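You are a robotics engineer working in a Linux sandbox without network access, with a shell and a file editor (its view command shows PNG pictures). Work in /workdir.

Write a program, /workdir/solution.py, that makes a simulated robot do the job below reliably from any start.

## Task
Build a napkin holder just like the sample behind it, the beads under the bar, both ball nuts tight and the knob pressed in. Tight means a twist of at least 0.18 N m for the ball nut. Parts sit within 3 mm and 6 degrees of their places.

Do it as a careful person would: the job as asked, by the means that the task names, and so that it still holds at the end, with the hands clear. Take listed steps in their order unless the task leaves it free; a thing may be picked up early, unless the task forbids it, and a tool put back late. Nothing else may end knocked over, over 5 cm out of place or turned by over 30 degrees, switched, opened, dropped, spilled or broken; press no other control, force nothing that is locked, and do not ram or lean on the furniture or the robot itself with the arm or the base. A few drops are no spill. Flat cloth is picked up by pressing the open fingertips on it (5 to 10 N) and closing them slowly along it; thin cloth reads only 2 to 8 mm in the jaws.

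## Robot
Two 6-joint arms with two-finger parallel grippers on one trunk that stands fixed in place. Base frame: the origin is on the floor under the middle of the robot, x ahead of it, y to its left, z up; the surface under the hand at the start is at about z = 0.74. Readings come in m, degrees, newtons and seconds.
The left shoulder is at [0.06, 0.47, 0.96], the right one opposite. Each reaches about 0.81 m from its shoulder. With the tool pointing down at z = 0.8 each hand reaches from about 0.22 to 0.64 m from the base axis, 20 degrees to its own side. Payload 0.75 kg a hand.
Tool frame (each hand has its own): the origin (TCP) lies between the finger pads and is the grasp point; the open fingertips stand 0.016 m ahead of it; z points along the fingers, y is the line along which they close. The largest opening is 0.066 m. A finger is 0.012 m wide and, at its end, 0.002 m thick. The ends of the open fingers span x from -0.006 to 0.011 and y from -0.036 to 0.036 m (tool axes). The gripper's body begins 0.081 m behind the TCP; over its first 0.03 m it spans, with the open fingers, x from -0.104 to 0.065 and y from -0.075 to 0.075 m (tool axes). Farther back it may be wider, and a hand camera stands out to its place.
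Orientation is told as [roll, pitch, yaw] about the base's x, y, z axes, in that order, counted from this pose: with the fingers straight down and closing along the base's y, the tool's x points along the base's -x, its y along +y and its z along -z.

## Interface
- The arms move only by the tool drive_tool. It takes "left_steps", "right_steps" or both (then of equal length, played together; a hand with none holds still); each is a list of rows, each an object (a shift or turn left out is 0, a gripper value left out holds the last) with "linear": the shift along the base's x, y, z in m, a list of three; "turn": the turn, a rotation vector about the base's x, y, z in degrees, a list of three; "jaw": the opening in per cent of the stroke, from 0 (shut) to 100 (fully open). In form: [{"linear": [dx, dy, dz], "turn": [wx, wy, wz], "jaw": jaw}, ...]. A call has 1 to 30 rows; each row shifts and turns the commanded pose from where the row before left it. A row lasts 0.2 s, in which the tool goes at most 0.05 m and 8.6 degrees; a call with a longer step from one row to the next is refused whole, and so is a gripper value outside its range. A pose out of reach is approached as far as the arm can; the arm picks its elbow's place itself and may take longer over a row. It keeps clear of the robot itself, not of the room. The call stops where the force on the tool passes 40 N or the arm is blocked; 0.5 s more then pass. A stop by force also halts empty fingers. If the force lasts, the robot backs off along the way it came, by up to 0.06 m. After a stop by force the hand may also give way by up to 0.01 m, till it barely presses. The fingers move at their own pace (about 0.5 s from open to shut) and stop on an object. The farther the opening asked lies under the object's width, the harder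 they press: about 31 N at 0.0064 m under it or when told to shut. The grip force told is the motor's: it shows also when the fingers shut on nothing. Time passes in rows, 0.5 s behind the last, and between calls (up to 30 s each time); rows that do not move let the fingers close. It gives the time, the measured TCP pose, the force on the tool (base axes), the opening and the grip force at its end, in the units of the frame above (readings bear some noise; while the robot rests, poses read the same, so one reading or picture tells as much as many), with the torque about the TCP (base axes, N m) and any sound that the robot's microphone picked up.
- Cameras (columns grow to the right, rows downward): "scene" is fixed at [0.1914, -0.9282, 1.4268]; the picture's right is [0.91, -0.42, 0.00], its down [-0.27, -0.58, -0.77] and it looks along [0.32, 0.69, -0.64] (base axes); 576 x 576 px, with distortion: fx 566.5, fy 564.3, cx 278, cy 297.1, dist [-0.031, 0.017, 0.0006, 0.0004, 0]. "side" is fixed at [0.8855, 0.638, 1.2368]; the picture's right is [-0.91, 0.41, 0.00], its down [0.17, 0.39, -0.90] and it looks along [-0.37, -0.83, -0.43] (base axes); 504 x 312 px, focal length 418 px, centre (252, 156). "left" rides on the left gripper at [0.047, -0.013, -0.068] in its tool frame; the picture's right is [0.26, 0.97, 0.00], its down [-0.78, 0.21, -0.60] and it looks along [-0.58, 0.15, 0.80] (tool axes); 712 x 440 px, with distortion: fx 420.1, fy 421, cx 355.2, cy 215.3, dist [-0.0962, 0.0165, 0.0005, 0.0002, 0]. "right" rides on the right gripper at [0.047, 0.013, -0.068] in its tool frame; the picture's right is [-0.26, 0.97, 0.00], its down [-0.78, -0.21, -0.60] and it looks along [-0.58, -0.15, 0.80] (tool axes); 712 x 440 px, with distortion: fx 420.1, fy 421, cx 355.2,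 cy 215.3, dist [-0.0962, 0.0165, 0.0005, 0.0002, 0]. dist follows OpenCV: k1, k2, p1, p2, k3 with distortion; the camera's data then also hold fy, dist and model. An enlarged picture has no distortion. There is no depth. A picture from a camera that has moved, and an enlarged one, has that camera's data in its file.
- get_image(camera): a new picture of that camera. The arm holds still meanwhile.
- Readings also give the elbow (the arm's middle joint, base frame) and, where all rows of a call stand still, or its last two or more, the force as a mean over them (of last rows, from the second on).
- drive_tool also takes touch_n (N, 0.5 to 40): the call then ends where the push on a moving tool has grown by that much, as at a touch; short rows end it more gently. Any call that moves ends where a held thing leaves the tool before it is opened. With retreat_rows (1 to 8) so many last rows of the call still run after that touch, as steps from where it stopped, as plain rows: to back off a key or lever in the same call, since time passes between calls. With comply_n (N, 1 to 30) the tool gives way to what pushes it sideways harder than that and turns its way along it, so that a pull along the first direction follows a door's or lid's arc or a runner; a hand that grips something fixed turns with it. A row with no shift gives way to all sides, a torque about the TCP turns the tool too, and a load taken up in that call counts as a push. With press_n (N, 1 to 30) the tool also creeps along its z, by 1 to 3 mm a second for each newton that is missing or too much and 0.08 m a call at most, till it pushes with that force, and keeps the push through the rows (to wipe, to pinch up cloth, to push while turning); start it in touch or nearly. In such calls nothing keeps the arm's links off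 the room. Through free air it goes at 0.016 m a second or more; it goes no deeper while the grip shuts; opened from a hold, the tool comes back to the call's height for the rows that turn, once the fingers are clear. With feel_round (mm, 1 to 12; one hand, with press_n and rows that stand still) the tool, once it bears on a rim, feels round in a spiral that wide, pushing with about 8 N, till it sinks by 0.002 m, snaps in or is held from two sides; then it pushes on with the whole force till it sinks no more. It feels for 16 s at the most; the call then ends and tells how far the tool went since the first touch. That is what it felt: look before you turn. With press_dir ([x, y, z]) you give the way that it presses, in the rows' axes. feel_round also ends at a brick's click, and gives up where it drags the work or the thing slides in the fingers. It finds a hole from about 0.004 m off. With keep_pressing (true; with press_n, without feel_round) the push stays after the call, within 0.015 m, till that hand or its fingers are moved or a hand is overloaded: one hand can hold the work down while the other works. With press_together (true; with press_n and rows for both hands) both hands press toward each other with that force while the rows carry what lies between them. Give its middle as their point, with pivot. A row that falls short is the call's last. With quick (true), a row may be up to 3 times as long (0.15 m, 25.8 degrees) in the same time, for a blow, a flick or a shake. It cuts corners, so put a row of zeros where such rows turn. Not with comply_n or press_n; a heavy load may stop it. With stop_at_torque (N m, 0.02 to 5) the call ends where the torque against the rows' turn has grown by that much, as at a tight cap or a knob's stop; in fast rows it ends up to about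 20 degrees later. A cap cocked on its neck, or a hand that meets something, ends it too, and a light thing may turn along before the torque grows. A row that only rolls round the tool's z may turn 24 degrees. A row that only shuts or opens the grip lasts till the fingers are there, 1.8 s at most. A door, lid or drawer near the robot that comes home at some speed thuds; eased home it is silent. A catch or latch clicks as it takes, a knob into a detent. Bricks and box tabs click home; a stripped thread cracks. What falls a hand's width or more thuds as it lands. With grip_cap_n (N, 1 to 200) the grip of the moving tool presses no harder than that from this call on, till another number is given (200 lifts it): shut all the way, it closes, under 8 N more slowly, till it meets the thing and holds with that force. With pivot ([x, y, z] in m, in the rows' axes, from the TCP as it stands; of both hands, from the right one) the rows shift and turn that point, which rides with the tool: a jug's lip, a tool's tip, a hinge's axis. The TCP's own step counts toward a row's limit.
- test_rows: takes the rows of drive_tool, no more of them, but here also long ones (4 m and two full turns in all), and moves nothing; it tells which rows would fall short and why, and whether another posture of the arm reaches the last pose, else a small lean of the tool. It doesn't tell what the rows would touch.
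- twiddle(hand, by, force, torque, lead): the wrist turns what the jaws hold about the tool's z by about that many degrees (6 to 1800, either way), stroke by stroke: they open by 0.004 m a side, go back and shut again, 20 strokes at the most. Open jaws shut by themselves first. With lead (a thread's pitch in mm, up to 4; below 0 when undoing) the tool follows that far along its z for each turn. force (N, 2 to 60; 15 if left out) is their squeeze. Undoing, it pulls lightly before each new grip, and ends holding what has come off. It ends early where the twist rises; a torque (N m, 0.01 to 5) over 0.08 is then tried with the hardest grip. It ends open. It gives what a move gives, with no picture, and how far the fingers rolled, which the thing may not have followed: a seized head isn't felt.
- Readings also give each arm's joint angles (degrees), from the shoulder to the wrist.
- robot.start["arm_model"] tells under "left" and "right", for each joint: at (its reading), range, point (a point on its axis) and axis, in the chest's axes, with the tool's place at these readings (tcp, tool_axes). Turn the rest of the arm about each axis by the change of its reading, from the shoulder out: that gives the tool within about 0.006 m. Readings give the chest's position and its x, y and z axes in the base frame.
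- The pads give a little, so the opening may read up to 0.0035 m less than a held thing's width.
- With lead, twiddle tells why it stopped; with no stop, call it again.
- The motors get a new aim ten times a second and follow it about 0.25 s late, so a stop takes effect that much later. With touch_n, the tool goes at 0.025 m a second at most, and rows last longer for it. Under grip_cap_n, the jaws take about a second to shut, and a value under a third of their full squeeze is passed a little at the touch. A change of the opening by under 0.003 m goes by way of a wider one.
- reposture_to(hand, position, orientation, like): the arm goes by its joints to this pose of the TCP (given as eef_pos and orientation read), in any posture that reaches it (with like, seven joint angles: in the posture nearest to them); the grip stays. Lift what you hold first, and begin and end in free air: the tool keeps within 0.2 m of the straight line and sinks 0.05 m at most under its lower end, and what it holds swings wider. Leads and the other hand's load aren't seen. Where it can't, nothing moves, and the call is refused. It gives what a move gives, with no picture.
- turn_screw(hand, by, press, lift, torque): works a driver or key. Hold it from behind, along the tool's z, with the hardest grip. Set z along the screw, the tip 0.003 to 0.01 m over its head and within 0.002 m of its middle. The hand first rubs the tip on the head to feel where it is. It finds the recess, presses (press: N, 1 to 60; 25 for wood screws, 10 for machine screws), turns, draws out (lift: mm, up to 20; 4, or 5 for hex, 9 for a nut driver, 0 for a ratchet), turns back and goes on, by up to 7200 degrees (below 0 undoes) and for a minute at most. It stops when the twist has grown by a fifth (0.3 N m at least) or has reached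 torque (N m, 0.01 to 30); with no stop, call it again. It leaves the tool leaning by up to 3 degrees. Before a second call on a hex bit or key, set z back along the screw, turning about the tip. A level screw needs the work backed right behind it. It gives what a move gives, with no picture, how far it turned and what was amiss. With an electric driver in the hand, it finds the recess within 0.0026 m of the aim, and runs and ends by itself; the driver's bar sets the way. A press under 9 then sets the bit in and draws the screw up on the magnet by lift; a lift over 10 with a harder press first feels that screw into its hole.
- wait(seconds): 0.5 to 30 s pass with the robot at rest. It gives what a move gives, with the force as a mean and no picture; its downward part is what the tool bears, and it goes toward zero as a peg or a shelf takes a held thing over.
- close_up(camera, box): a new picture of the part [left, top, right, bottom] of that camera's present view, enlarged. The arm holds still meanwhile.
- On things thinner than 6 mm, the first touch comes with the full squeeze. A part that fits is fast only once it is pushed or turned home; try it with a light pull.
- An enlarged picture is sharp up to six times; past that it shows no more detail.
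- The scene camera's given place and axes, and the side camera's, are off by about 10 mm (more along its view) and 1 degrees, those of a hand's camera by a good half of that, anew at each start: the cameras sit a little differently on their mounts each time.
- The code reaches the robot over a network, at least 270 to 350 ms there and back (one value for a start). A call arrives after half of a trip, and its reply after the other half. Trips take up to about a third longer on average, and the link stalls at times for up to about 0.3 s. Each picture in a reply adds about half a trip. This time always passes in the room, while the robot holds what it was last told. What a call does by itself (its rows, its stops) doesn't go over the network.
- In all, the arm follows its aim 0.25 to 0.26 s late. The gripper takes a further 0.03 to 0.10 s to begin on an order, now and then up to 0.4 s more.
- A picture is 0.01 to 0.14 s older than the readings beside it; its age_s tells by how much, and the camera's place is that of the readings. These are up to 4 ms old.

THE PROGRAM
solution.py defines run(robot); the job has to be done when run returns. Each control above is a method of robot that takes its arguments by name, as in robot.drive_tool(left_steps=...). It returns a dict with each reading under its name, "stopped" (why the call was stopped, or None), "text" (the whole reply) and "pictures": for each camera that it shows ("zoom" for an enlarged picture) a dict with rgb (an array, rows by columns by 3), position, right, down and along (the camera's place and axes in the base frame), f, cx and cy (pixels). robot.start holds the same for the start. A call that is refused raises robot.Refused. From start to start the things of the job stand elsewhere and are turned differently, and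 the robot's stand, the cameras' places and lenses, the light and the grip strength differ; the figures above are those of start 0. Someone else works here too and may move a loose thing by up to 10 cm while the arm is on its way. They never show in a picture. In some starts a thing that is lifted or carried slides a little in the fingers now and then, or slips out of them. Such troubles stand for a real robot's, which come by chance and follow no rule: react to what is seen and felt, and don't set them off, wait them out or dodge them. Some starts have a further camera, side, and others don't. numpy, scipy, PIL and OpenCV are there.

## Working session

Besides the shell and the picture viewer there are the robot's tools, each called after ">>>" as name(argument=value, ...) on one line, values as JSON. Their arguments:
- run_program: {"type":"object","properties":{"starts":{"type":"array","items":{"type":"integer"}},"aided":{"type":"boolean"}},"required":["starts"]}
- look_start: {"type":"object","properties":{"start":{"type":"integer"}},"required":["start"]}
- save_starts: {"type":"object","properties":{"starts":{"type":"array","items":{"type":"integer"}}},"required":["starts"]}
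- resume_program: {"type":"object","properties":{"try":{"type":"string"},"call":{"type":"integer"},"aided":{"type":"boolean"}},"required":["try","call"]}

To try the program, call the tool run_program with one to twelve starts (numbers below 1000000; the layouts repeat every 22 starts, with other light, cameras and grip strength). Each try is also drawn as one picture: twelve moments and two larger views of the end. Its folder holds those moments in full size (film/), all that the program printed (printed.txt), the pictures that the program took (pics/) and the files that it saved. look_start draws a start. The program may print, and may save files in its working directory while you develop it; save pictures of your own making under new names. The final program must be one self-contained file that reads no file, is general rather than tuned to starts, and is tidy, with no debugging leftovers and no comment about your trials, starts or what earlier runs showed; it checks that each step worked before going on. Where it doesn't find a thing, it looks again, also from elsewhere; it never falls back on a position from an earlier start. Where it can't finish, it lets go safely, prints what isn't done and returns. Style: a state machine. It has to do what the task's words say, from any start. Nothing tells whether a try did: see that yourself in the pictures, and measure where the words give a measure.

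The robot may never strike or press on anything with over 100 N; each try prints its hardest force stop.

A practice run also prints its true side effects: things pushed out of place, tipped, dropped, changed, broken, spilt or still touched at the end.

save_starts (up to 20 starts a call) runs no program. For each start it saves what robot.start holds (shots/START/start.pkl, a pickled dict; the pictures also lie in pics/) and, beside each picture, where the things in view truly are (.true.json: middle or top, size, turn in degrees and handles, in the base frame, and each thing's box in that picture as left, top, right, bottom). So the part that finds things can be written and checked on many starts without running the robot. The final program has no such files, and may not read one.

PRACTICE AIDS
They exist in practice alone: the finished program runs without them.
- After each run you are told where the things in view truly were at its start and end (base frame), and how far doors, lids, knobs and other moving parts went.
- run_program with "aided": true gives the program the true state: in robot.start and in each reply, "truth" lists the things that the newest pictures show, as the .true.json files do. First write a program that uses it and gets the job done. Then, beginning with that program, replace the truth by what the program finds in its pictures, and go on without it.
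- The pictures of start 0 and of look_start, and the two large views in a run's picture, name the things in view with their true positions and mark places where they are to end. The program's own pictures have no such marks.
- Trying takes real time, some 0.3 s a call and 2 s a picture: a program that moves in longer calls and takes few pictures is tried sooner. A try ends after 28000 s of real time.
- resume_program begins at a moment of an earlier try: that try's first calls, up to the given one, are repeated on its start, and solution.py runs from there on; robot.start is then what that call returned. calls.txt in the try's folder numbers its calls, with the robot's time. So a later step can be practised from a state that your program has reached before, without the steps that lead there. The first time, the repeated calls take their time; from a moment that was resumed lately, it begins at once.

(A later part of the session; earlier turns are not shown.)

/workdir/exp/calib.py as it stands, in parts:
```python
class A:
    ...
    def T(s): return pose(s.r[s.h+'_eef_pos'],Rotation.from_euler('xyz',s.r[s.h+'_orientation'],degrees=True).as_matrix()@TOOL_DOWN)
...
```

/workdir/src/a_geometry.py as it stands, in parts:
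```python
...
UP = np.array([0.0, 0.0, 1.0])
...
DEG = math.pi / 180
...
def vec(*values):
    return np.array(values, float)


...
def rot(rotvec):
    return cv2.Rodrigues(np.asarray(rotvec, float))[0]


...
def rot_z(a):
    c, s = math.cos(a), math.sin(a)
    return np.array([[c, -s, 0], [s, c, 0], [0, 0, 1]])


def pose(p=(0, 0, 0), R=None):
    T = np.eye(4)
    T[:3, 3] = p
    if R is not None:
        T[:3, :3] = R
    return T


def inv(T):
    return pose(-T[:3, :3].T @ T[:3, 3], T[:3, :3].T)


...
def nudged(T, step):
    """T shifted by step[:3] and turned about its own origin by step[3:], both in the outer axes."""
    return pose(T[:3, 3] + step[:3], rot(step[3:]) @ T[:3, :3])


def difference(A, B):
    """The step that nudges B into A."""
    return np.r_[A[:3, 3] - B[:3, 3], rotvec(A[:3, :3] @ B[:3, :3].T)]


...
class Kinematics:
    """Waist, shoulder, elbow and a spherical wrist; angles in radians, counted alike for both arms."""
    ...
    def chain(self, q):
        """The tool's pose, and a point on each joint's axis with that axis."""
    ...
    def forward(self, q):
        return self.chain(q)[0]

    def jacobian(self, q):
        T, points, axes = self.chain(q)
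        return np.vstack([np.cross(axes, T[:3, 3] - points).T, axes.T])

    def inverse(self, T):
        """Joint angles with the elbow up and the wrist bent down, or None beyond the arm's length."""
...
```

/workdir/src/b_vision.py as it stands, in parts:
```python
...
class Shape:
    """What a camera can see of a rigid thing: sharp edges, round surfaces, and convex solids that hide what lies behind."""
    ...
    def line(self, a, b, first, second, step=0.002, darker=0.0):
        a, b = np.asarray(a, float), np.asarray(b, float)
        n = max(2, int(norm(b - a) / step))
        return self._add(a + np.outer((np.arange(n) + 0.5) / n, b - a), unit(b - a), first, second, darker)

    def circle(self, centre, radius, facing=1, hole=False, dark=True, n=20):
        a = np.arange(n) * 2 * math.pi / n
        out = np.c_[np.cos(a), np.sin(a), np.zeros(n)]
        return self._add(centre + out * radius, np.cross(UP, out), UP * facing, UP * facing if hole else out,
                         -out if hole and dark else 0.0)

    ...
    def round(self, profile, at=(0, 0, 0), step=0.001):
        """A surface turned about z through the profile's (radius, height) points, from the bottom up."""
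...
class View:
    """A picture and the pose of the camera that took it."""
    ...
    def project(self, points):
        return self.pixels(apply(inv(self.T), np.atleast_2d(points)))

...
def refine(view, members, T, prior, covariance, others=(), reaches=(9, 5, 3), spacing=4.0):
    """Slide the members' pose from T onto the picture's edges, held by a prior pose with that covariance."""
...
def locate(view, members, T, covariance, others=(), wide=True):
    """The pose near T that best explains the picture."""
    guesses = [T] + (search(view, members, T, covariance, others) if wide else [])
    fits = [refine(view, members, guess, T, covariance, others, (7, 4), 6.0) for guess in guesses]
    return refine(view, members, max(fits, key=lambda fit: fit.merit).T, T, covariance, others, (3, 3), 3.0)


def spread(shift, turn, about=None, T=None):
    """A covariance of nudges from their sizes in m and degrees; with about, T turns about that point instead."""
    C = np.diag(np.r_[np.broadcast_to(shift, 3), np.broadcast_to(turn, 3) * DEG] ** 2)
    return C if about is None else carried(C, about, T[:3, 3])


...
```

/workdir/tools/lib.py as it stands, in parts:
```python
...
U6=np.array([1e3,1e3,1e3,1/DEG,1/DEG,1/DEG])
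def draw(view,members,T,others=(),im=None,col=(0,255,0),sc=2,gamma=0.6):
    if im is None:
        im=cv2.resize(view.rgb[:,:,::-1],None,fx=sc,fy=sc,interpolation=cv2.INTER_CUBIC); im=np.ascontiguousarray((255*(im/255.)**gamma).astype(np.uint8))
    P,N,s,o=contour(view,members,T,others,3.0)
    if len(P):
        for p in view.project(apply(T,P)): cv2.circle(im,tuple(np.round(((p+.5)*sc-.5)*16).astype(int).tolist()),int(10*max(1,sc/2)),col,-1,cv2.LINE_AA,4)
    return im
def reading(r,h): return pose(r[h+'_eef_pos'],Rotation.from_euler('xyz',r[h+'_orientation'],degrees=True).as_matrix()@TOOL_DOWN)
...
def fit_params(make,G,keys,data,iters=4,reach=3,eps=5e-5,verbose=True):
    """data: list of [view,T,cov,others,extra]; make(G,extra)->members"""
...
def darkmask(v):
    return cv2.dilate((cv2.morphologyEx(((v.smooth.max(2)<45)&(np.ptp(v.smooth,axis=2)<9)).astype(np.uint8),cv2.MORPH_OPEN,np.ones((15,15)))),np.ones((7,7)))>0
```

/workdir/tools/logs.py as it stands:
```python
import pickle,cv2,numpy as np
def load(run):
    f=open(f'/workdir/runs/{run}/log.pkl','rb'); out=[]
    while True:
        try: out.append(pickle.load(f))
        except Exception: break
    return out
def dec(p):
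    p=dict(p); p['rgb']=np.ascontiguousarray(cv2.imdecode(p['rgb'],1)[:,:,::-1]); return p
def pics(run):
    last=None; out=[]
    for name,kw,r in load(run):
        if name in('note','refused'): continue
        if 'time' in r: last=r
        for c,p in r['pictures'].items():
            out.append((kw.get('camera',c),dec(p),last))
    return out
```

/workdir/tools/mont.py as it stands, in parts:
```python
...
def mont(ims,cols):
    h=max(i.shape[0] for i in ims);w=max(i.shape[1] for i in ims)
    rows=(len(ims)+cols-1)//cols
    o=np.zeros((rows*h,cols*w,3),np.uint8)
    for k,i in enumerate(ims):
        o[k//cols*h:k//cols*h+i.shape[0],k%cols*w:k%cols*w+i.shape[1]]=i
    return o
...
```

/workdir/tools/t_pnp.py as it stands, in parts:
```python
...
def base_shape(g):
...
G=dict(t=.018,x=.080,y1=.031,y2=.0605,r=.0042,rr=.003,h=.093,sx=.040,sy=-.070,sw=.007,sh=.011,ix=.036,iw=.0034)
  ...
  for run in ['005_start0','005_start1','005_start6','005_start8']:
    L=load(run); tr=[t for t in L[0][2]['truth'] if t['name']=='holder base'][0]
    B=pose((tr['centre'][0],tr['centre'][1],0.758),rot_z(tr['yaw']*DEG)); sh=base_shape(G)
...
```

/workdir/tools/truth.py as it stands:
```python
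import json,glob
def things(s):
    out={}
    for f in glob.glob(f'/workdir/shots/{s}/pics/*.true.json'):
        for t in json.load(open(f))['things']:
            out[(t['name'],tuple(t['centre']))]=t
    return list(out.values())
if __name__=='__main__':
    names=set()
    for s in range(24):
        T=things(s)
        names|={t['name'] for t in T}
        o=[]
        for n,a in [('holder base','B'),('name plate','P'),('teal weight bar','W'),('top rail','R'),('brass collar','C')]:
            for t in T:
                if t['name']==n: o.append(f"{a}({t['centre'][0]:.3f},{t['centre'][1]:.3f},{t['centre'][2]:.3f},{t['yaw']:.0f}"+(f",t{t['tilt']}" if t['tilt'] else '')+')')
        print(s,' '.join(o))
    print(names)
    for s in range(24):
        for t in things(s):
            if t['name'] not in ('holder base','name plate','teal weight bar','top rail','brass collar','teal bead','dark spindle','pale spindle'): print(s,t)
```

```bash
cd /workdir/tools; cat > t_fing.py <<'E'
from lib import *
F=dict(zt=.016,xc=.003,hw=.005,sa=.010,sb=.009,y0=0.0,ys=0.0,xa=.0035,za=-.005,ca=.006,cb=.006,th=.001,ox=.010,oy=.014)
def fingers(g,w):
    s=Shape(); L=.04
    for k in (-1,1):
        def p(x,z,dy=0): return vec(x,k*(w/2+g['y0']+g['ys']*(g['zt']-z)/L+dy),z)
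        inn=vec(0,-k,0); X=vec(1,0,0)
        a,b=p(g['xc']+g['hw'],g['zt']),p(g['xc']-g['hw'],g['zt'])
        a2,b2=p(g['xc']+g['hw']+g['sa'],g['zt']-L),p(g['xc']-g['hw']-g['sb'],g['zt']-L)
        o,o2=p(g['xc']+g['hw'],g['zt'],g['th']),p(g['xc']+g['hw']+g['ox'],g['zt']-L,g['th']+g['oy'])
        s.line(a,b,inn,inn,.0005,darker=-UP).line(b,b2,inn,inn,.0007,darker=X).line(o,o2,X,X,.0007,darker=inn)
        s.line(a,a2,inn,inn,.001)
        c=p(g['xa'],g['za'])
        s.line(c,p(g['xa']+g['ca'],g['za']-.025),inn,inn,.001).line(c,p(g['xa']-g['cb'],g['za']-.025),inn,inn,.001)
    return s
if __name__=='__main__':
    data=[];nom=[]
    def add(p,r,h):
        v=View(p); v.T=inv(reading(r,h))@v.T; w=r[h+'_gripper_width']
        f=locate(v,[(fingers(F,w),np.eye(4))],np.eye(4),spread(.007,.6,v.T[:3,3],np.eye(4)))
        if f.support>0.4: data.append([v,f.T,spread(.02,2,v.T[:3,3],np.eye(4)),(),round(w,4)])
        return f
    for s in range(24):
        st=pickle.load(open(f'/workdir/shots/{s}/start.pkl','rb'))
        for h in('left','right'): print('%.2f'%add(st['pictures'][h],st,h).support,end=' ')
    n0=len(data)
    for run in ['005_start0','005_start1','005_start6','005_start8']:
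        for c,p,r in pics(run)[26:30]: print('%.2f'%add(p,r,'right').support,end=' ')
    print()
    keys=[k for k in F if k not in('zt','xc')]
    F2=fit_params(lambda g,w:[(fingers(g,w),np.eye(4))],F,keys,data,iters=4,reach=9)
    F2=fit_params(lambda g,w:[(fingers(g,w),np.eye(4))],F2,keys,data,iters=8,reach=4)
    E=np.array([difference(inv(d[1])@d[0].T,d[0].T)*U6 for d in data])
    print('mean',E[:n0].mean(0),'sd',E[:n0].std(0)); print(E[n0:].round(1))
    cv2.imwrite('/workdir/view/a.png',mont([draw(d[0],[(fingers(F2,d[4]),np.eye(4))],d[1],sc=1,gamma=.45) for d in data[:4]+data[n0:n0+4]],2))
    print(F2)
E
python3 t_fing.py
```

```text
0.71 0.69 0.67 0.69 0.61 0.64 0.63 0.72 0.67 0.67 0.64 0.61 0.66 0.68 0.70 0.67 0.64 0.62 0.67 0.64 0.68 0.68 0.66 0.64 0.71 0.64 0.65 0.63 0.66 0.69 0.62 0.66 0.64 0.69 0.64 0.62 0.67 0.61 0.65 0.64 0.61 0.70 0.69 0.65 0.69 0.69 0.68 0.66 0.70 0.59 0.72 0.84 0.66 0.74 0.71 0.86 0.62 0.57 0.83 0.84 0.63 0.63 0.72 0.60 
sup 0.675 hw=5.34 sa=9.19 sb=6.77 y0=0.70 ys=-0.32 xa=3.88 za=-6.55 ca=5.67 cb=5.44 th=-0.41 ox=9.34 oy=12.69
sup 0.868 hw=5.30 sa=7.37 sb=11.78 y0=0.04 ys=2.37 xa=1.99 za=-4.26 ca=5.39 cb=8.17 th=-0.58 ox=7.77 oy=14.13
sup 0.891 hw=5.04 sa=7.22 sb=13.46 y0=-0.40 ys=3.15 xa=1.64 za=-2.53 ca=4.95 cb=8.81 th=0.73 ox=7.65 oy=13.17
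sup 0.948 hw=5.14 sa=5.57 sb=16.01 y0=0.52 ys=3.61 xa=0.86 za=-2.54 ca=3.78 cb=10.25 th=0.95 ox=5.83 oy=13.50
mean [-3.922 -0.279 -4.537 -0.005  3.08   0.073] sd [4.354 3.508 6.662 0.465 0.352 0.335]
[[ -6.9  -0.8   0.7  -0.3   3.2  -0. ]
 [ -6.4  -1.    0.6  -0.4   3.3  -0.1]
 [ -6.8  -0.5   0.2  -0.1   3.3   0. ]
 [ -7.   -0.9   1.3  -0.1   3.5  -0.4]
 [ -0.5   5.8 -15.2  -0.5   3.    0.2]
 [ -0.9   5.9 -15.5  -0.4   3.    0.1]
 [ -0.6   5.3 -14.8  -0.3   3.1  -0.2]
 [ -0.    5.7 -16.1  -0.2   3.   -0.5]
 [ -1.7  -0.6  -0.1  -0.6   3.6  -0. ]
 [ -1.5  -1.1  -0.8  -0.8   3.7  -0.1]
 [ -1.5  -0.8  -0.5  -0.5   3.7  -0.1]
 [ -1.   -1.1  -0.9  -0.4   3.8  -0.5]
 [  4.   -0.6 -12.4   0.4   2.9  -0.2]
 [  4.1  -0.6 -13.4   0.3   3.1  -0.2]
 [  3.9  -0.6 -12.5   0.7   3.   -0.5]
 [  3.7  -0.4 -12.4   0.7   3.1  -0.6]]
{'zt': 0.016, 'xc': 0.003, 'hw': np.float64(0.005139072001317977), 'sa': np.float64(0.005567398841264309), 'sb': np.float64(0.016012277925267503), 'y0': np.float64(0.000519030144352976), 'ys': np.float64(0.0036052886896997495), 'xa': np.float64(0.0008616359247092143), 'za': np.float64(-0.002540652443793382), 'ca': np.float64(0.003784915676200396), 'cb': np.float64(0.010247778228574032), 'th': np.float64(0.0009533525314525203), 'ox': np.float64(0.005828793473845167), 'oy': np.float64(0.01349748392420486)}
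```

View /workdir/view/a.png

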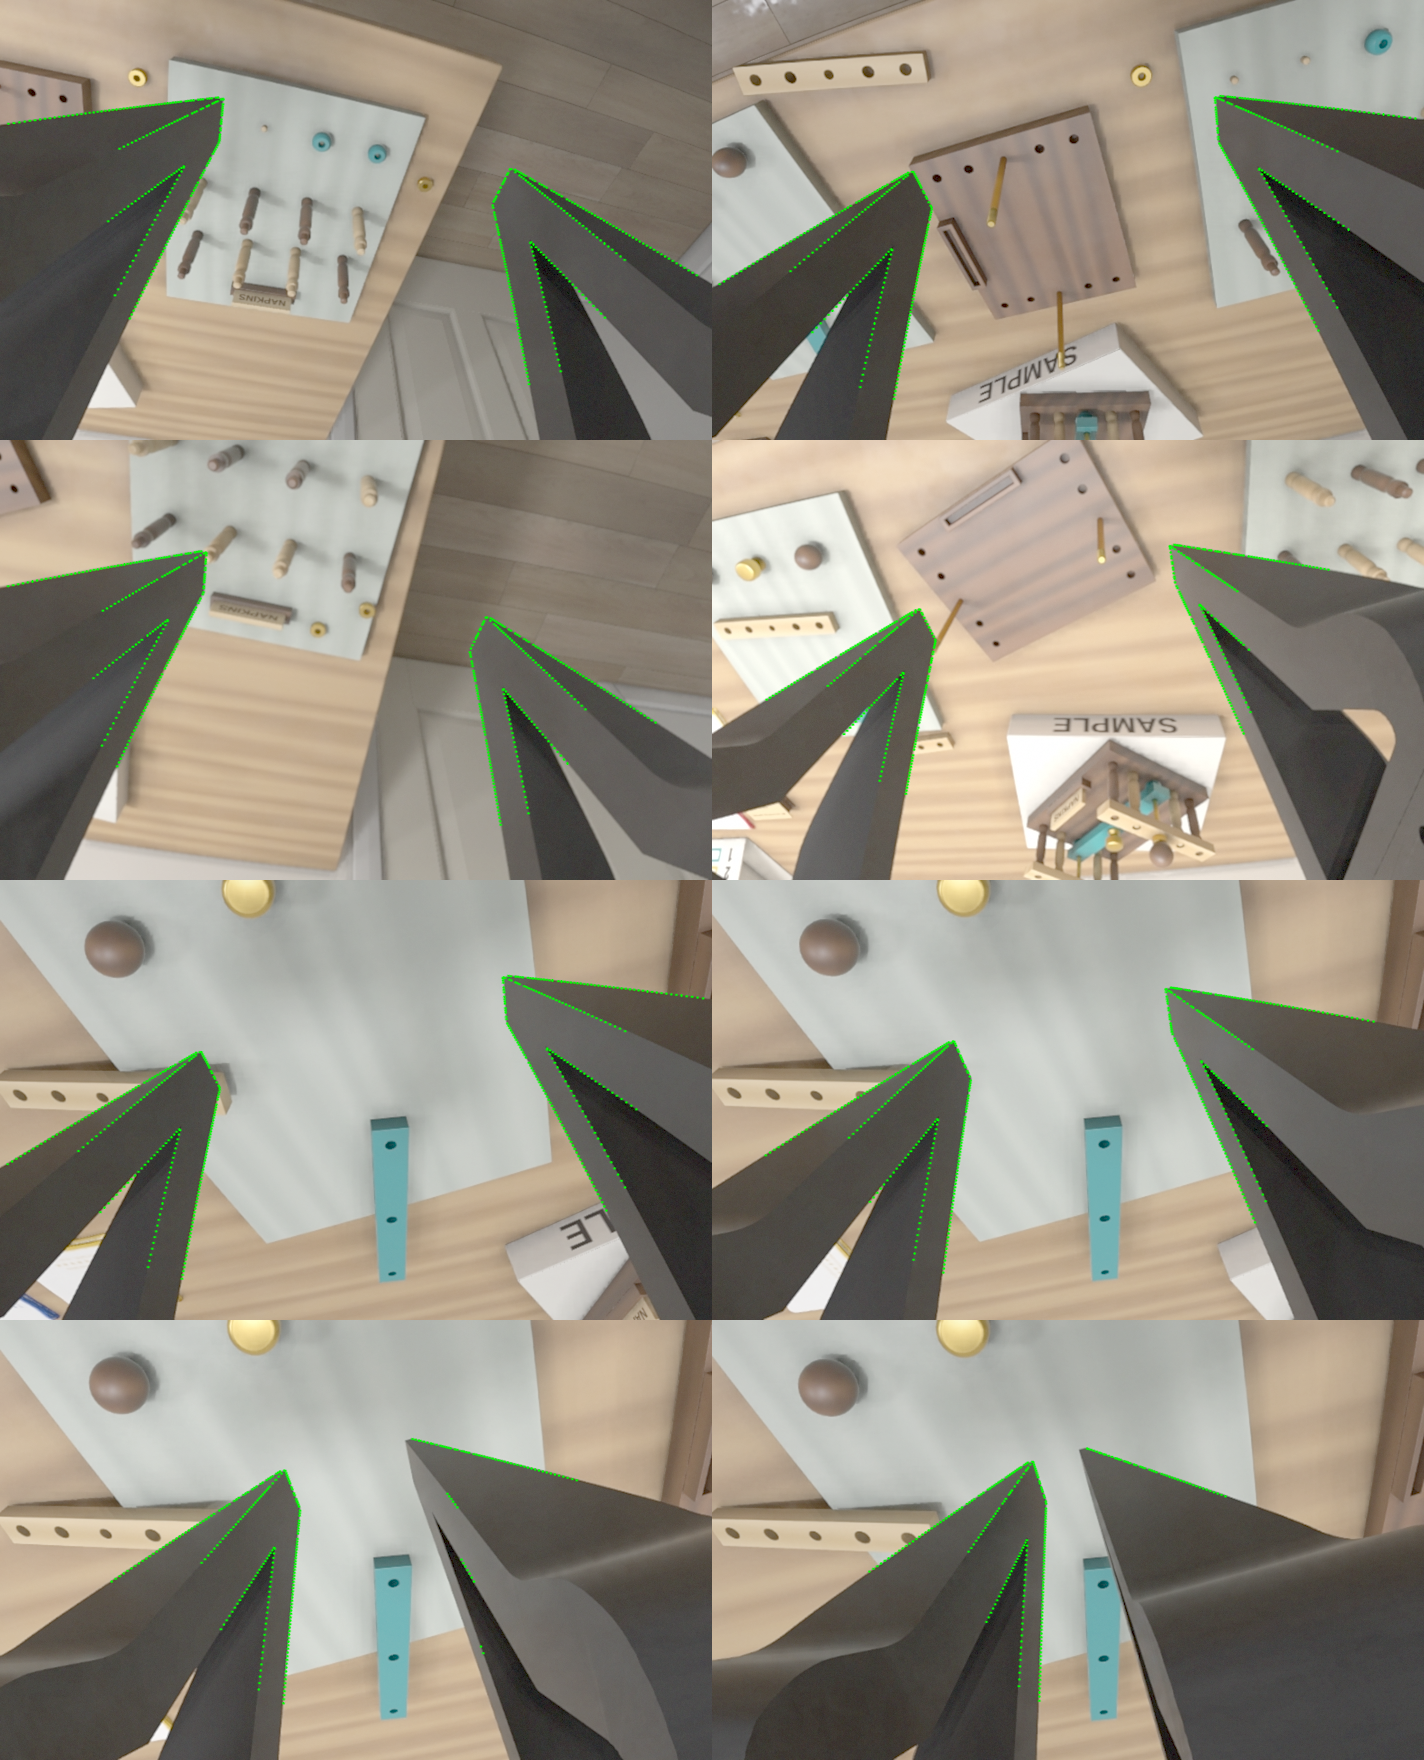

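```bash
cd /workdir/tools; cat > t_fric.py <<'E'
from lib import *
def grav(K,q):
    T,P,A=K.chain(q)
    ms=[((P[1]+P[2])/2,.8,1),((P[2]+P[3])/2,.9,2),(P[3]+(T[:3,3]-P[3])*.4,.9,5)]
    return np.array([sum(np.cross(c-P[j],-UP*m*9.8)@A[j] for c,m,k in ms if k>=j) for j in range(6)])
for run in ['005_start0','005_start1','005_start6','005_start8']:
    L=load(run); st=L[0][2]
    for h in('right','left'):
        K=Kinematics(st['arm_model'][h],st['chest position']); prev=K.inverse(reading(st,h)); D=[]
        for n,kw,r in L:
            if n=='drive_tool': last=r
            if n=='note' and r[0]==h:
                c=K.inverse(r[1]); q=K.inverse(reading(last,h))
                tau=K.jacobian(q).T@np.r_[last[h+'_force'],last[h+'_moment']]
                D.append((c-prev,q-c,grav(K,q),tau)); prev=c
        D=np.array(D); s=run+' '+h[0]
        for j in range(6):
            m=np.abs(D[:,0,j])>3*DEG
            A=np.c_[np.ones(m.sum()),-np.sign(D[m,0,j]),D[m,2,j]-D[m,2,j].mean()]; y=D[m,1,j]/DEG
            x=np.linalg.solve(A.T@A+np.diag([0,0,.1]),A.T@y)
            xt=np.linalg.solve(A.T@A+np.diag([0,0,.1]),A.T@D[m,3,j])
            s+=' |%5.2f d%.2f g%5.2f e%.2f f%.2f'%(*x,np.std(y-A@x),xt[1])
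        print(s)
E
python3 t_fric.py
cat > t_cal2.py <<'E'
from t_pnp import *
G.update(x=.080,y1=.031,y2=.060,r=.0039,rr=.00265,h=.0922,sx=.0399,sy=-.070,sw=.0074,sh=.0117,ix=.0355,iw=.0035)
sh=base_shape(G)
for run in ['005_start0','005_start1','005_start6','005_start8']:
    out,B,st=pickle.load(open(f'/tmp/pnp_{run}.pkl','rb'))
    K=Kinematics(st['arm_model']['right'],st['chest position'])
    mount=inv(out[0][0])@out[0][1]
    qs=[K.inverse(o[0]) for o in out]; cams=[];Hs=[]
    for Tt,Tc,cam,s,H,p,r in out:
        v=View(p); v.blind=darkmask(v); v.T=cam
        f=refine(v,[(sh,np.eye(4))],B,B,spread(.02,5),(),(3,3),3.)
        cams.append(inv(f.T)@v.T)
    sg=[np.sign(b-a)*(np.abs(b-a)>1*DEG) for a,b in zip([K.inverse(reading(st,'right'))]+qs,qs)]
    def grav(q):
        T,P,A=K.chain(q)
        ms=[((P[1]+P[2])/2,.8,1),((P[2]+P[3])/2,.9,2),(P[3]+(T[:3,3]-P[3])*.4,.9,5)]
        return np.array([sum(np.cross(c-P[j],-UP*m*9.8)@A[j] for c,m,k in ms if k>=j) for j in range(6)])
    gs=[grav(q) for q in qs]; l0=(K.upper,K.fore,K.hand)
    for mode in ('base','link','base+link','base+comp','base+back','base+gsign','base+gain','base+link+comp+back+gsign+gain'):
        def res(x,full=False):
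            R=[]
            K.upper,K.fore,K.hand=np.array(l0)+(x[24:27] if 'link' in mode else 0)
            for c,q,g,s in zip(cams,qs,gs,sg):
                dq=x[:6]+(x[12:18]*g if 'comp' in mode else 0)+(x[27:33]*s if 'back' in mode else 0)+(x[33:39]*np.tanh(g/.05) if 'gsign' in mode else 0)+(x[39:45]*q if 'gain' in mode else 0)
                T=K.forward(q+dq)@nudged(mount,x[6:12])
                if 'base' in mode: T=pose(K.shoulder)@nudged(np.eye(4),x[18:24])@pose(-K.shoulder)@T
                d=inv(B)@T@inv(c); R.append(difference(d,np.eye(4))*U6)
            R=np.array(R)
            if full: return R
            return np.r_[(R/[.4,.4,.4,.1,.1,.1]).ravel(),x[:6]/(3*DEG),x[6:9]/.006,x[9:12]/(.6*DEG),x[12:18]/.02,x[18:21]/.008,x[21:24]/(1*DEG),x[24:27]/.005,x[27:39]/(.5*DEG),x[39:]/.02]
        s=least_squares(res,np.zeros(45),x_scale=.01,max_nfev=6); x=s.x
        print(run[4:],mode[:10].ljust(10),res(x,1).std(0).round(2),*[(n,(x[a]*k).round(2)) for n,a,k in (('base',slice(18,24),U6),('link',slice(24,27),1e3),('comp',slice(12,18),1/DEG),('back',slice(27,33),1/DEG),('gsign',slice(33,39),1/DEG),('gain',slice(39,45),100)) if n==mode.split('+')[-1]])
E
python3 t_cal2.py | sed 's/array//g'
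```

```text
005_start0 r |-0.23 d0.26 g 0.00 e0.27 f0.20 | 0.77 d0.29 g 0.04 e0.70 f-0.19 |-0.93 d0.26 g-2.19 e1.05 f1.59 | 0.74 d0.31 g 0.76 e0.67 f-0.02 | 1.49 d-0.22 g 2.79 e1.22 f-0.85 |-0.33 d0.10 g-0.00 e0.58 f0.04
005_start0 l | 0.19 d0.11 g 0.00 e0.35 f0.10 | 0.78 d0.74 g 0.12 e0.71 f-0.11 |-0.59 d0.06 g 0.84 e1.17 f1.42 |-0.01 d0.13 g-0.76 e0.83 f0.01 | 0.95 d-0.06 g-0.21 e1.51 f-0.80 |-0.12 d0.14 g 0.00 e0.46 f0.04
005_start1 r |-0.29 d0.40 g 0.00 e0.40 f0.03 | 0.50 d0.46 g-0.01 e0.69 f-0.19 |-0.61 d0.30 g-1.41 e1.04 f1.33 | 0.46 d0.23 g 3.26 e0.80 f-0.01 | 1.29 d-0.10 g 1.26 e1.26 f-0.83 |-0.40 d0.24 g 0.00 e0.82 f0.04
005_start1 l | 0.26 d0.29 g 0.00 e0.33 f0.13 | 0.49 d0.73 g 0.37 e0.39 f-0.11 |-0.49 d0.43 g 1.10 e0.66 f1.41 |-0.35 d0.13 g 1.75 e0.60 f0.06 | 1.12 d0.78 g-3.66 e0.55 f-0.67 | 0.10 d0.55 g-0.00 e0.66 f0.05
005_start6 r |-0.37 d0.27 g 0.00 e0.26 f0.11 | 0.81 d0.34 g 0.10 e0.76 f-0.17 |-1.26 d0.13 g-3.68 e1.05 f1.63 | 0.88 d0.46 g-0.05 e0.75 f0.01 | 1.81 d-0.46 g 4.03 e1.28 f-0.95 |-0.59 d0.21 g 0.00 e0.69 f0.05
005_start6 l | 0.06 d0.10 g 0.00 e0.50 f0.13 | 0.26 d0.71 g 0.26 e0.48 f-0.05 |-0.20 d0.57 g-0.36 e0.57 f1.46 | 0.25 d0.02 g 0.46 e0.93 f0.02 | 1.04 d0.55 g-1.37 e0.79 f-0.31 |-0.06 d0.08 g-0.00 e0.75 f0.04
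005_start8 r |-0.39 d0.13 g 0.00 e0.20 f0.16 | 2.83 d1.00 g 1.79 e2.02 f-0.38 |-3.85 d-1.10 g 1.65 e4.38 f1.49 | 1.03 d0.46 g-1.59 e0.50 f-0.03 | 3.52 d-0.67 g 6.04 e3.15 f-1.08 |-0.63 d0.16 g-0.00 e0.75 f0.05
005_start8 l | 0.14 d0.14 g 0.00 e0.39 f-0.04 | 0.81 d0.52 g 0.22 e0.31 f-0.06 |-0.96 d0.25 g 0.60 e0.46 f1.67 | 0.11 d-0.03 g 0.66 e0.97 f0.06 | 1.07 d0.01 g 1.43 e0.72 f-0.95 | 0.02 d0.22 g 0.00 e0.65 f0.05
start0 base       [0.3  0.16 0.23 0.08 0.07 0.04] ('base', ([-12.56,   1.31,  -0.07,   0.13,  -0.26,  -0.14]))
start0 link       [0.39 0.26 0.42 0.18 0.11 0.06] ('link', ([-5.79, -5.83, -0.28]))
start0 base+link  [0.29 0.16 0.21 0.08 0.07 0.05] ('link', ([-1.48, -1.63,  1.2 ]))
start0 base+comp  [0.29 0.16 0.23 0.08 0.08 0.04] ('comp', ([-0.  , -0.  ,  0.03,  0.09,  0.07,  0.  ]))
start0 base+back  [0.29 0.13 0.24 0.08 0.07 0.05] ('back', ([ 0.02,  0.01,  0.01,  0.02, -0.  , -0.  ]))
start0 base+gsign [0.3  0.16 0.23 0.08 0.08 0.04] ('gsign', ([ 0.  ,  0.01, -0.  ,  0.01,  0.  ,  0.  ]))
start0 base+gain  [0.3  0.17 0.23 0.08 0.07 0.05] ('gain', ([-0.07, -0.17, -0.16, -0.04, -0.13, -0.01]))
start0 base+link+ [0.28 0.13 0.22 0.07 0.08 0.05] ('gain', ([-0.13,  0.18, -0.01,  0.78, -0.1 , -0.02]))
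start1 base       [0.28 0.24 0.32 0.07 0.07 0.04] ('base', ([ 7.17,  0.95, -2.2 ,  0.06, -0.24, -0.05]))
start1 link       [0.28 0.29 0.41 0.08 0.12 0.05] ('link', ([ 4.84,  4.08, -2.47]))
start1 base+link  [0.28 0.24 0.3  0.07 0.07 0.05] ('link', ([ 1.22,  0.74, -4.39]))
start1 base+comp  [0.27 0.24 0.3  0.06 0.07 0.05] ('comp', ([-0.  ,  0.  ,  0.02,  0.27,  0.23,  0.  ]))
start1 base+back  [0.28 0.22 0.27 0.07 0.07 0.04] ('back', ([0.01, 0.04, 0.04, 0.03, 0.01, 0.02]))
start1 base+gsign [0.28 0.24 0.31 0.07 0.07 0.04] ('gsign', ([-0.  ,  0.01, -0.  , -0.  ,  0.01,  0.  ]))
start1 base+gain  [0.28 0.25 0.29 0.07 0.07 0.05] ('gain', ([ 0.16,  0.24,  0.28, -0.06,  0.03,  0.03]))
start1 base+link+ [0.26 0.24 0.25 0.06 0.07 0.04] ('gain', ([ 0.05,  0.24,  0.02,  0.18, -0.07, -0.01]))
start6 base       [0.21 0.17 0.21 0.05 0.06 0.05] ('base', ([ 1.56, -0.83, -0.78, -0.19,  0.39,  0.08]))
start6 link       [0.25 0.16 0.28 0.06 0.1  0.05] ('link', ([-0.57,  0.17,  1.38]))
start6 base+link  [0.21 0.17 0.2  0.05 0.06 0.05] ('link', ([0.38, 0.29, 1.8 ]))
start6 base+comp  [0.21 0.16 0.21 0.05 0.06 0.05] ('comp', ([-0.  ,  0.  , -0.03,  0.11,  0.02,  0.  ]))
start6 base+back  [0.21 0.18 0.19 0.05 0.06 0.04] ('back', ([-0.  ,  0.02,  0.03,  0.  ,  0.02,  0.02]))
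start6 base+gsign [0.21 0.16 0.21 0.05 0.06 0.05] ('gsign', ([-0.  , -0.01,  0.01,  0.02, -0.  ,  0.  ]))
start6 base+gain  [0.21 0.16 0.2  0.05 0.06 0.04] ('gain', ([ 0.1 ,  0.11,  0.01, -0.18, -0.02,  0.02]))
start6 base+link+ [0.2  0.15 0.19 0.05 0.06 0.04] ('gain', ([ 0.11,  0.16, -0.21,  0.01, -0.17,  0.02]))
start8 base       [0.32 0.22 0.17 0.07 0.06 0.05] ('base', ([ 0.03, -2.49, -0.91,  0.09, -0.32,  0.06]))
start8 link       [0.31 0.21 0.25 0.08 0.06 0.05] ('link', ([-0.88, -0.86, -3.33]))
start8 base+link  [0.32 0.22 0.17 0.07 0.06 0.05] ('link', ([ 0.51,  0.23, -3.1 ]))
start8 base+comp  [0.31 0.21 0.16 0.07 0.06 0.05] ('comp', ([ 0.  ,  0.01, -0.02,  0.17,  0.06,  0.  ]))
start8 base+back  [0.27 0.2  0.16 0.06 0.06 0.05] ('back', ([-0.  ,  0.01,  0.03,  0.03,  0.03,  0.03]))
start8 base+gsign [0.31 0.22 0.17 0.07 0.06 0.05] ('gsign', ([-0.  ,  0.01,  0.  , -0.01, -0.08,  0.  ]))
start8 base+gain  [0.32 0.2  0.16 0.07 0.06 0.05] ('gain', ([ 0.26,  0.  , -0.11, -0.26, -0.08,  0.02]))
start8 base+link+ [0.26 0.18 0.14 0.06 0.06 0.04] ('gain', ([ 0.02, -0.04, -0.21, -0.06, -0.29, -0.01]))
```

```bash
cd /workdir/tools; cat > t_fric2.py <<'E'
from lib import *
for run in ['005_start0']:
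    L=load(run); st=L[0][2]
    for h in('right',):
        K=Kinematics(st['arm_model'][h],st['chest position']); prev=K.inverse(reading(st,h)); D=[]
        for n,kw,r in L:
            if n=='drive_tool': last=r; nr=len(list(kw.values())[0])
            if n=='note' and r[0]==h:
                c=K.inverse(r[1]); q=K.inverse(reading(last,h))
                print(nr,(difference(reading(last,h),r[1])*U6).round(1),((c-prev)/DEG).round(0),((q-c)/DEG).round(1),last['time']); prev=c
E
python3 t_fric2.py
```

```text
14 [-3.4  0.2 -3.8 -1.7  0.   0.4] [-16.  17. -21.   4.  -8.  73.] [ 0.7  0.3  0.  -1.4  0.7  0.4] 6.6
11 [ 0.9 -2.  -0.8 -0.6  0.  -0.7] [  7.  14. -23.  -4.  28. -58.] [-0.1  0.3 -0.3 -0.3  0.4  0.6] 10.0
11 [-2.   2.6 -4.4 -0.3  0.7 -0.1] [ -6. -32.  58.   4. -40. -31.] [ 0.3  0.7 -0.2  0.2  0.3  0.4] 13.4
6 [-2.1  0.8 -1.1  0.4  1.2  0.2] [ -0.  -8.  12.  -6.  -6. -28.] [-0.3  0.3 -0.2  1.2  0.6 -1. ] 15.9
11 [-2.2  0.9  0.1  0.5  1.1 -0.5] [-16.  34. -54.  17.  45. -21.] [-0.2  0.2 -0.1  1.   0.7  0.6] 19.3
7 [ 3.5  0.8 -3.9  0.4  2.1 -0.6] [ 13. -25.  29. -21. -16. -15.] [-0.9  1.8 -2.   1.5  1.6 -0.6] 21.9
5 [-0.9  2.4 -3.3 -0.   2.4 -0.1] [ -4.  -3.  15.   3. -20.  -9.] [-0.2  1.6 -1.7  1.3  2.2 -0.6] 24.2
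8 [-0.1  2.6 -1.5 -0.   2.7  0.2] [-11. -10.   9.   5.  -8. -40.] [-0.1  1.7 -2.3  1.1  3.1 -0.6] 27.0
4 [ 1.5 -0.5 -2.3 -0.5  2.6 -0. ] [  9.  -3.   1. -13.  -1.   3.] [-0.6  1.7 -2.2  1.4  2.8 -1.5] 29.1
4 [-3.  -2.4 -0.6 -0.4  2.5 -0.9] [ 7.  3. -6. -9.  4. -3.] [-0.5  0.7 -1.4  1.6  2.8 -0.9] 31.1
5 [-2.6 -1.7 -0.9 -0.5  2.3 -0.6] [ -0.  20. -23.   3.  14.  -5.] [-0.4  1.  -1.7  1.1  2.7 -0.8] 33.4
6 [-2.3 -1.3 -0.7 -0.5  2.5 -0.3] [-21.  12. -19.  25.  12. -24.] [-0.1  1.7 -2.8  0.2  3.6  0.6] 35.8
7 [ 0.9 -0.6 -6.3 -0.5  3.  -0.1] [ 10. -22.  35. -11. -28.  11.] [-0.5  2.2 -2.4  1.   3.1 -0.8] 38.4
3 [-2.5 -1.5 -9.8 -0.8  3.7 -0.1] [ 2. -0. -5. -2.  8. 10.] [-0.5  2.2 -1.6  1.1  3.1 -0.9] 40.3
4 [-2.7  2.  -1.1 -0.2  2.4  0.6] [ -0.   8. -16.   2.  18.  13.] [-0.   1.3 -1.9  0.9  2.7 -0.8] 42.3
6 [-2.4 -0.1  0.3  0.3  1.8  0.3] [-9. 10. -4. 16.  4. 16.] [-0.2  0.8 -1.1  0.8  2.  -0.2] 44.8
10 [-2.3  2.2  0.4  0.7  2.   0.3] [-11. -30.  51.  15. -37. -16.] [-0.1  0.8 -1.   0.5  2.2  0.2] 48.0
9 [-3.1 -2.4  0.4  0.6  1.3 -0.5] [ 16.  19. -34. -15.  25.  44.] [-0.6 -0.1  0.3  1.   0.9 -0.2] 51.1
7 [-0.6 -0.6 -9.   0.   2.   0.1] [ 18.  -5.  -2. -15.   5.  30.] [-0.6  1.1  0.1  1.3  0.3 -0.8] 53.7
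8 [-1.7  2.3 -0.7  0.1  0.7  0.1] [ -9.  25. -37.  12.  22.   8.] [ 0.1  0.5 -0.6  0.5  0.6  0.2] 56.5
10 [-0.2 -2.2 -4.4 -0.3  0.4 -0.1] [  7. -27.  53.  -2. -52.  41.] [-0.2  0.3  0.4  0.  -0.2 -0.1] 59.8
11 [-3.   0.9 -1.6 -0.2 -0.2  0. ] [-10.  28. -56.  14.  47.   8.] [ 0.3 -1.   2.  -0.4 -1.1 -0.1] 63.2
14 [-1.3  3.3  0.4  1.2  0.8 -0.1] [-24. -37.  76. -20. -45. -55.] [-0.2  0.2 -0.3  1.4  0.9 -0.8] 67.3
2 [-1.7  3.2  0.9  1.2  0.8 -0.1] [ 0.  0.  0. -0.  0.  0.] [-0.2  0.1 -0.3  1.4  1.  -0.8] 68.7
2 [-2.3  2.4  1.2  1.   0.6 -0. ] [ 0.  0.  0. -0.  0.  0.] [-0.2 -0.2 -0.   1.2  0.8 -0.8] 71.9
2 [-1.8  1.5  0.8  0.8  0.5  0.1] [ 0.  0.  0.  0.  0. -0.] [-0.2 -0.1 -0.   1.   0.6 -0.8] 75.1
2 [-2.4  2.7  0.7  1.1  0.5  0.1] [0. 0. 0. 0. 0. 0.] [-0.2 -0.2  0.1  1.3  0.5 -0.9] 78.3
2 [-3.3  1.5  0.9  0.9  0.7  0.3] [0. 0. 0. 0. 0. 0.] [-0.3 -0.2  0.1  1.1  0.8 -1.1] 81.8
```

```bash
cd /workdir/tools; cat > t_fric.py <<'E'
from lib import *
def grav(K,q):
    T,P,A=K.chain(q)
    ms=[((P[1]+P[2])/2,.8,1),((P[2]+P[3])/2,.9,2),(P[3]+(T[:3,3]-P[3])*.4,.9,5)]
    g=np.array([sum(np.cross(c-P[j],-UP*m*9.8)@A[j] for c,m,k in ms if k>=j) for j in range(6)])
    g2=np.array([np.cross(T[:3,0]*.03,-UP*9.8)@A[j] for j in range(6)])
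    return g,g2
for run in ['005_start0','005_start1','005_start6','005_start8']:
    L=load(run); st=L[0][2]
    for h in('right','left'):
        K=Kinematics(st['arm_model'][h],st['chest position']); T0=reading(st,h); D=[]; prev=K.inverse(T0)
        for n,kw,r in L:
            if n=='drive_tool': last=r
            if n=='note' and r[0]==h:
                q=K.inverse(reading(last,h)); c=K.inverse(r[1])
                if np.abs(c-prev).max()>1e-3: D.append((r[1],q,np.sign(c-prev)*(np.abs(c-prev)>1.5*DEG),*grav(K,q)))
                prev=c
        def res(x,full=0):
            R=[]
            for C,q,s,g,g2 in D:
                C2=pose(C[:3,3]+x[:3]*1e-3,C[:3,:3]@T0[:3,:3].T@rot(x[3:6]*DEG)@T0[:3,:3])
                c=K.inverse(C2)
                if c is None: c=q
                R.append((q-c)/DEG-(x[6:12]-x[12:18]*s+x[18:24]*g+x[24:30]*g2))
            R=np.array(R)
            return R if full else np.r_[R.ravel()/.2,x[:3]/5,x[3:6]/2,x[6:12]/1,x[18:30]/2]
        x=least_squares(res,np.zeros(30),loss='soft_l1').x
        print(run[4:],h[0],st[h+'_orientation'],x[:6].round(1),'\n   b',x[6:12].round(2),'d',x[12:18].round(2),'g',x[19:23].round(2),'g2',x[27:30].round(1),'e',res(x,1).std(0).round(2))
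E
python3 t_fric.py
```

```text
start0 r [-1.0, 0.8, 0.2] [ 0.1  3.8  9.1  1.2 -0.7  0.2] 
   b [-0.3  -0.01 -0.14 -0.11 -0.4  -0.06] d [0.24 0.7  0.64 0.11 0.2  0.28] g [0.1  0.32 1.11 0.45] g2 [ 0.4 -0.6  0.4] e [0.15 0.24 0.35 0.15 0.23 0.19]
start0 l [1.1, 0.6, -0.2] [ 0.9  0.8  8.1 -1.1 -0.7  0.2] 
   b [-0.1  -0.62 -0.2   0.    0.21 -0.06] d [0.19 0.78 0.21 0.17 0.01 0.26] g [0.23 0.09 0.18 0.59] g2 [-0.3 -0.1 -0.3] e [0.13 0.19 0.25 0.13 0.14 0.15]
start1 r [-1.1, 0.7, 0.2] [-0.2  0.7  9.   1.2 -0.7  0.1] 
   b [-0.11  0.13 -0.12 -0.    0.04 -0.03] d [0.34 0.66 0.43 0.09 0.12 0.27] g [0.1  0.18 1.19 0.45] g2 [-0.1 -0.1 -1.9] e [0.13 0.15 0.19 0.11 0.19 0.18]
start1 l [0.6, 0.9, -0.2] [ 2.1 -0.7  7.2 -0.6 -0.9  0.1] 
   b [-0.11 -0.13  0.01 -0.02 -0.12 -0.02] d [0.26 0.59 0.51 0.12 0.2  0.32] g [ 0.12  0.22  0.9  -0.2 ] g2 [-0.4 -0.2 -1.2] e [0.11 0.13 0.17 0.13 0.18 0.11]
start6 r [-1.0, 0.8, 0.4] [-0.2  1.5 10.1  1.2 -0.9  0.1] 
   b [-0.16  0.01  0.51  0.01  0.1  -0.03] d [0.29 0.69 0.5  0.18 0.03 0.43] g [ 0.14 -0.03  0.54  0.81] g2 [-0.1 -0.1  0.1] e [0.15 0.18 0.26 0.13 0.2  0.13]
start6 l [0.7, 0.9, -0.1] [-0.3 -0.7  7.4 -0.9 -0.8 -0.1] 
   b [0.07 0.05 0.47 0.11 0.04 0.03] d [ 0.23  0.56  0.55  0.13 -0.02  0.37] g [ 0.14 -0.02  0.53  1.45] g2 [-0.   0.4 -3. ] e [0.12 0.12 0.21 0.14 0.15 0.18]
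start8 r [-1.0, 0.8, 0.4] [ 4.3  1.3  4.4  1.2 -1.2 -0.5] 
   b [ 0.22 -2.51  0.5  -0.06  0.3  -0.21] d [0.07 0.76 0.31 0.1  0.1  0.26] g [ 0.33 -0.07  1.51  1.88] g2 [-1.2 -2.8 -0.6] e [0.15 0.48 0.57 0.2  0.38 0.26]
start8 l [0.3, 1.2, -0.1] [ 2.5 -0.8  3.3 -0.4 -1.1  0. ] 
   b [-0.01 -0.43  0.03 -0.03  0.81 -0.01] d [ 0.17  0.63  0.39  0.08 -0.03  0.26] g [0.16 0.01 0.43 1.57] g2 [ 0.2 -0.3 -2. ] e [0.11 0.24 0.26 0.1  0.15 0.22]
```

```bash
cd /workdir/tools; cat >> lib.py <<'E'
def topview(v,z,x0,x1,y0,y1,res):
    xs=np.arange(x1,x0,-res); ys=np.arange(y1,y0,-res)
    X,Y=np.meshgrid(xs,ys,indexing='ij')
    px=v.project(np.c_[X.ravel(),Y.ravel(),np.full(X.size,z)]).reshape(*X.shape,2).astype(np.float32)
    return cv2.remap(v.rgb[:,:,::-1].copy(),px[...,0],px[...,1],cv2.INTER_CUBIC)
def rawview(f):
    import json
    j=json.load(open(f+'.json')); j['rgb']=cv2.imread(f+'.png')[:,:,::-1]; return View(j)
E
cat > t_top.py <<'E'
from t_pnp import *
from truth import things
G.update(x=.080,y1=.031,y2=.060,r=.0039,rr=.00265,h=.0922,sx=.0399,sy=-.070,sw=.0074,sh=.0117,ix=.0355,iw=.0035)
sh=base_shape(G); ims=[]
for s in range(22):
    st=pickle.load(open(f'/workdir/shots/{s}/start.pkl','rb')); v=View(st['pictures']['scene'])
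    tr=[t for t in things(s) if t['name']=='holder base'][0]
    B=pose((tr['centre'][0],tr['centre'][1],0.758),rot_z(tr['yaw']*DEG))
    f=locate(v,[(sh,np.eye(4))],B,spread(0.008,.7,v.T[:3,3],B)); v.T=B@inv(f.T)@v.T
    im=topview(v,.756,0.2,0.95,-0.72,0.45,.002)
    for c,col in(((.06,.47),(0,0,255)),((.06,-.47),(255,0,0))):
        for r in (.59,.70): cv2.circle(im,(int((.45-c[1])/.002),int((.95-c[0])/.002)),int(r/.002),col,1)
    cv2.putText(im,str(s),(5,25),0,0.8,(0,255,255),2); ims.append(im)
    if s==6: 
        im=topview(v,.756,0.25,0.6,-0.55,0.4,.0006); cv2.imwrite('/workdir/view/c.png',im)
cv2.imwrite('/workdir/view/a.png',mont(ims[:12],3)); cv2.imwrite('/workdir/view/b.png',mont(ims[12:],3))
E
python3 t_top.py
```

```text
(no output)
```

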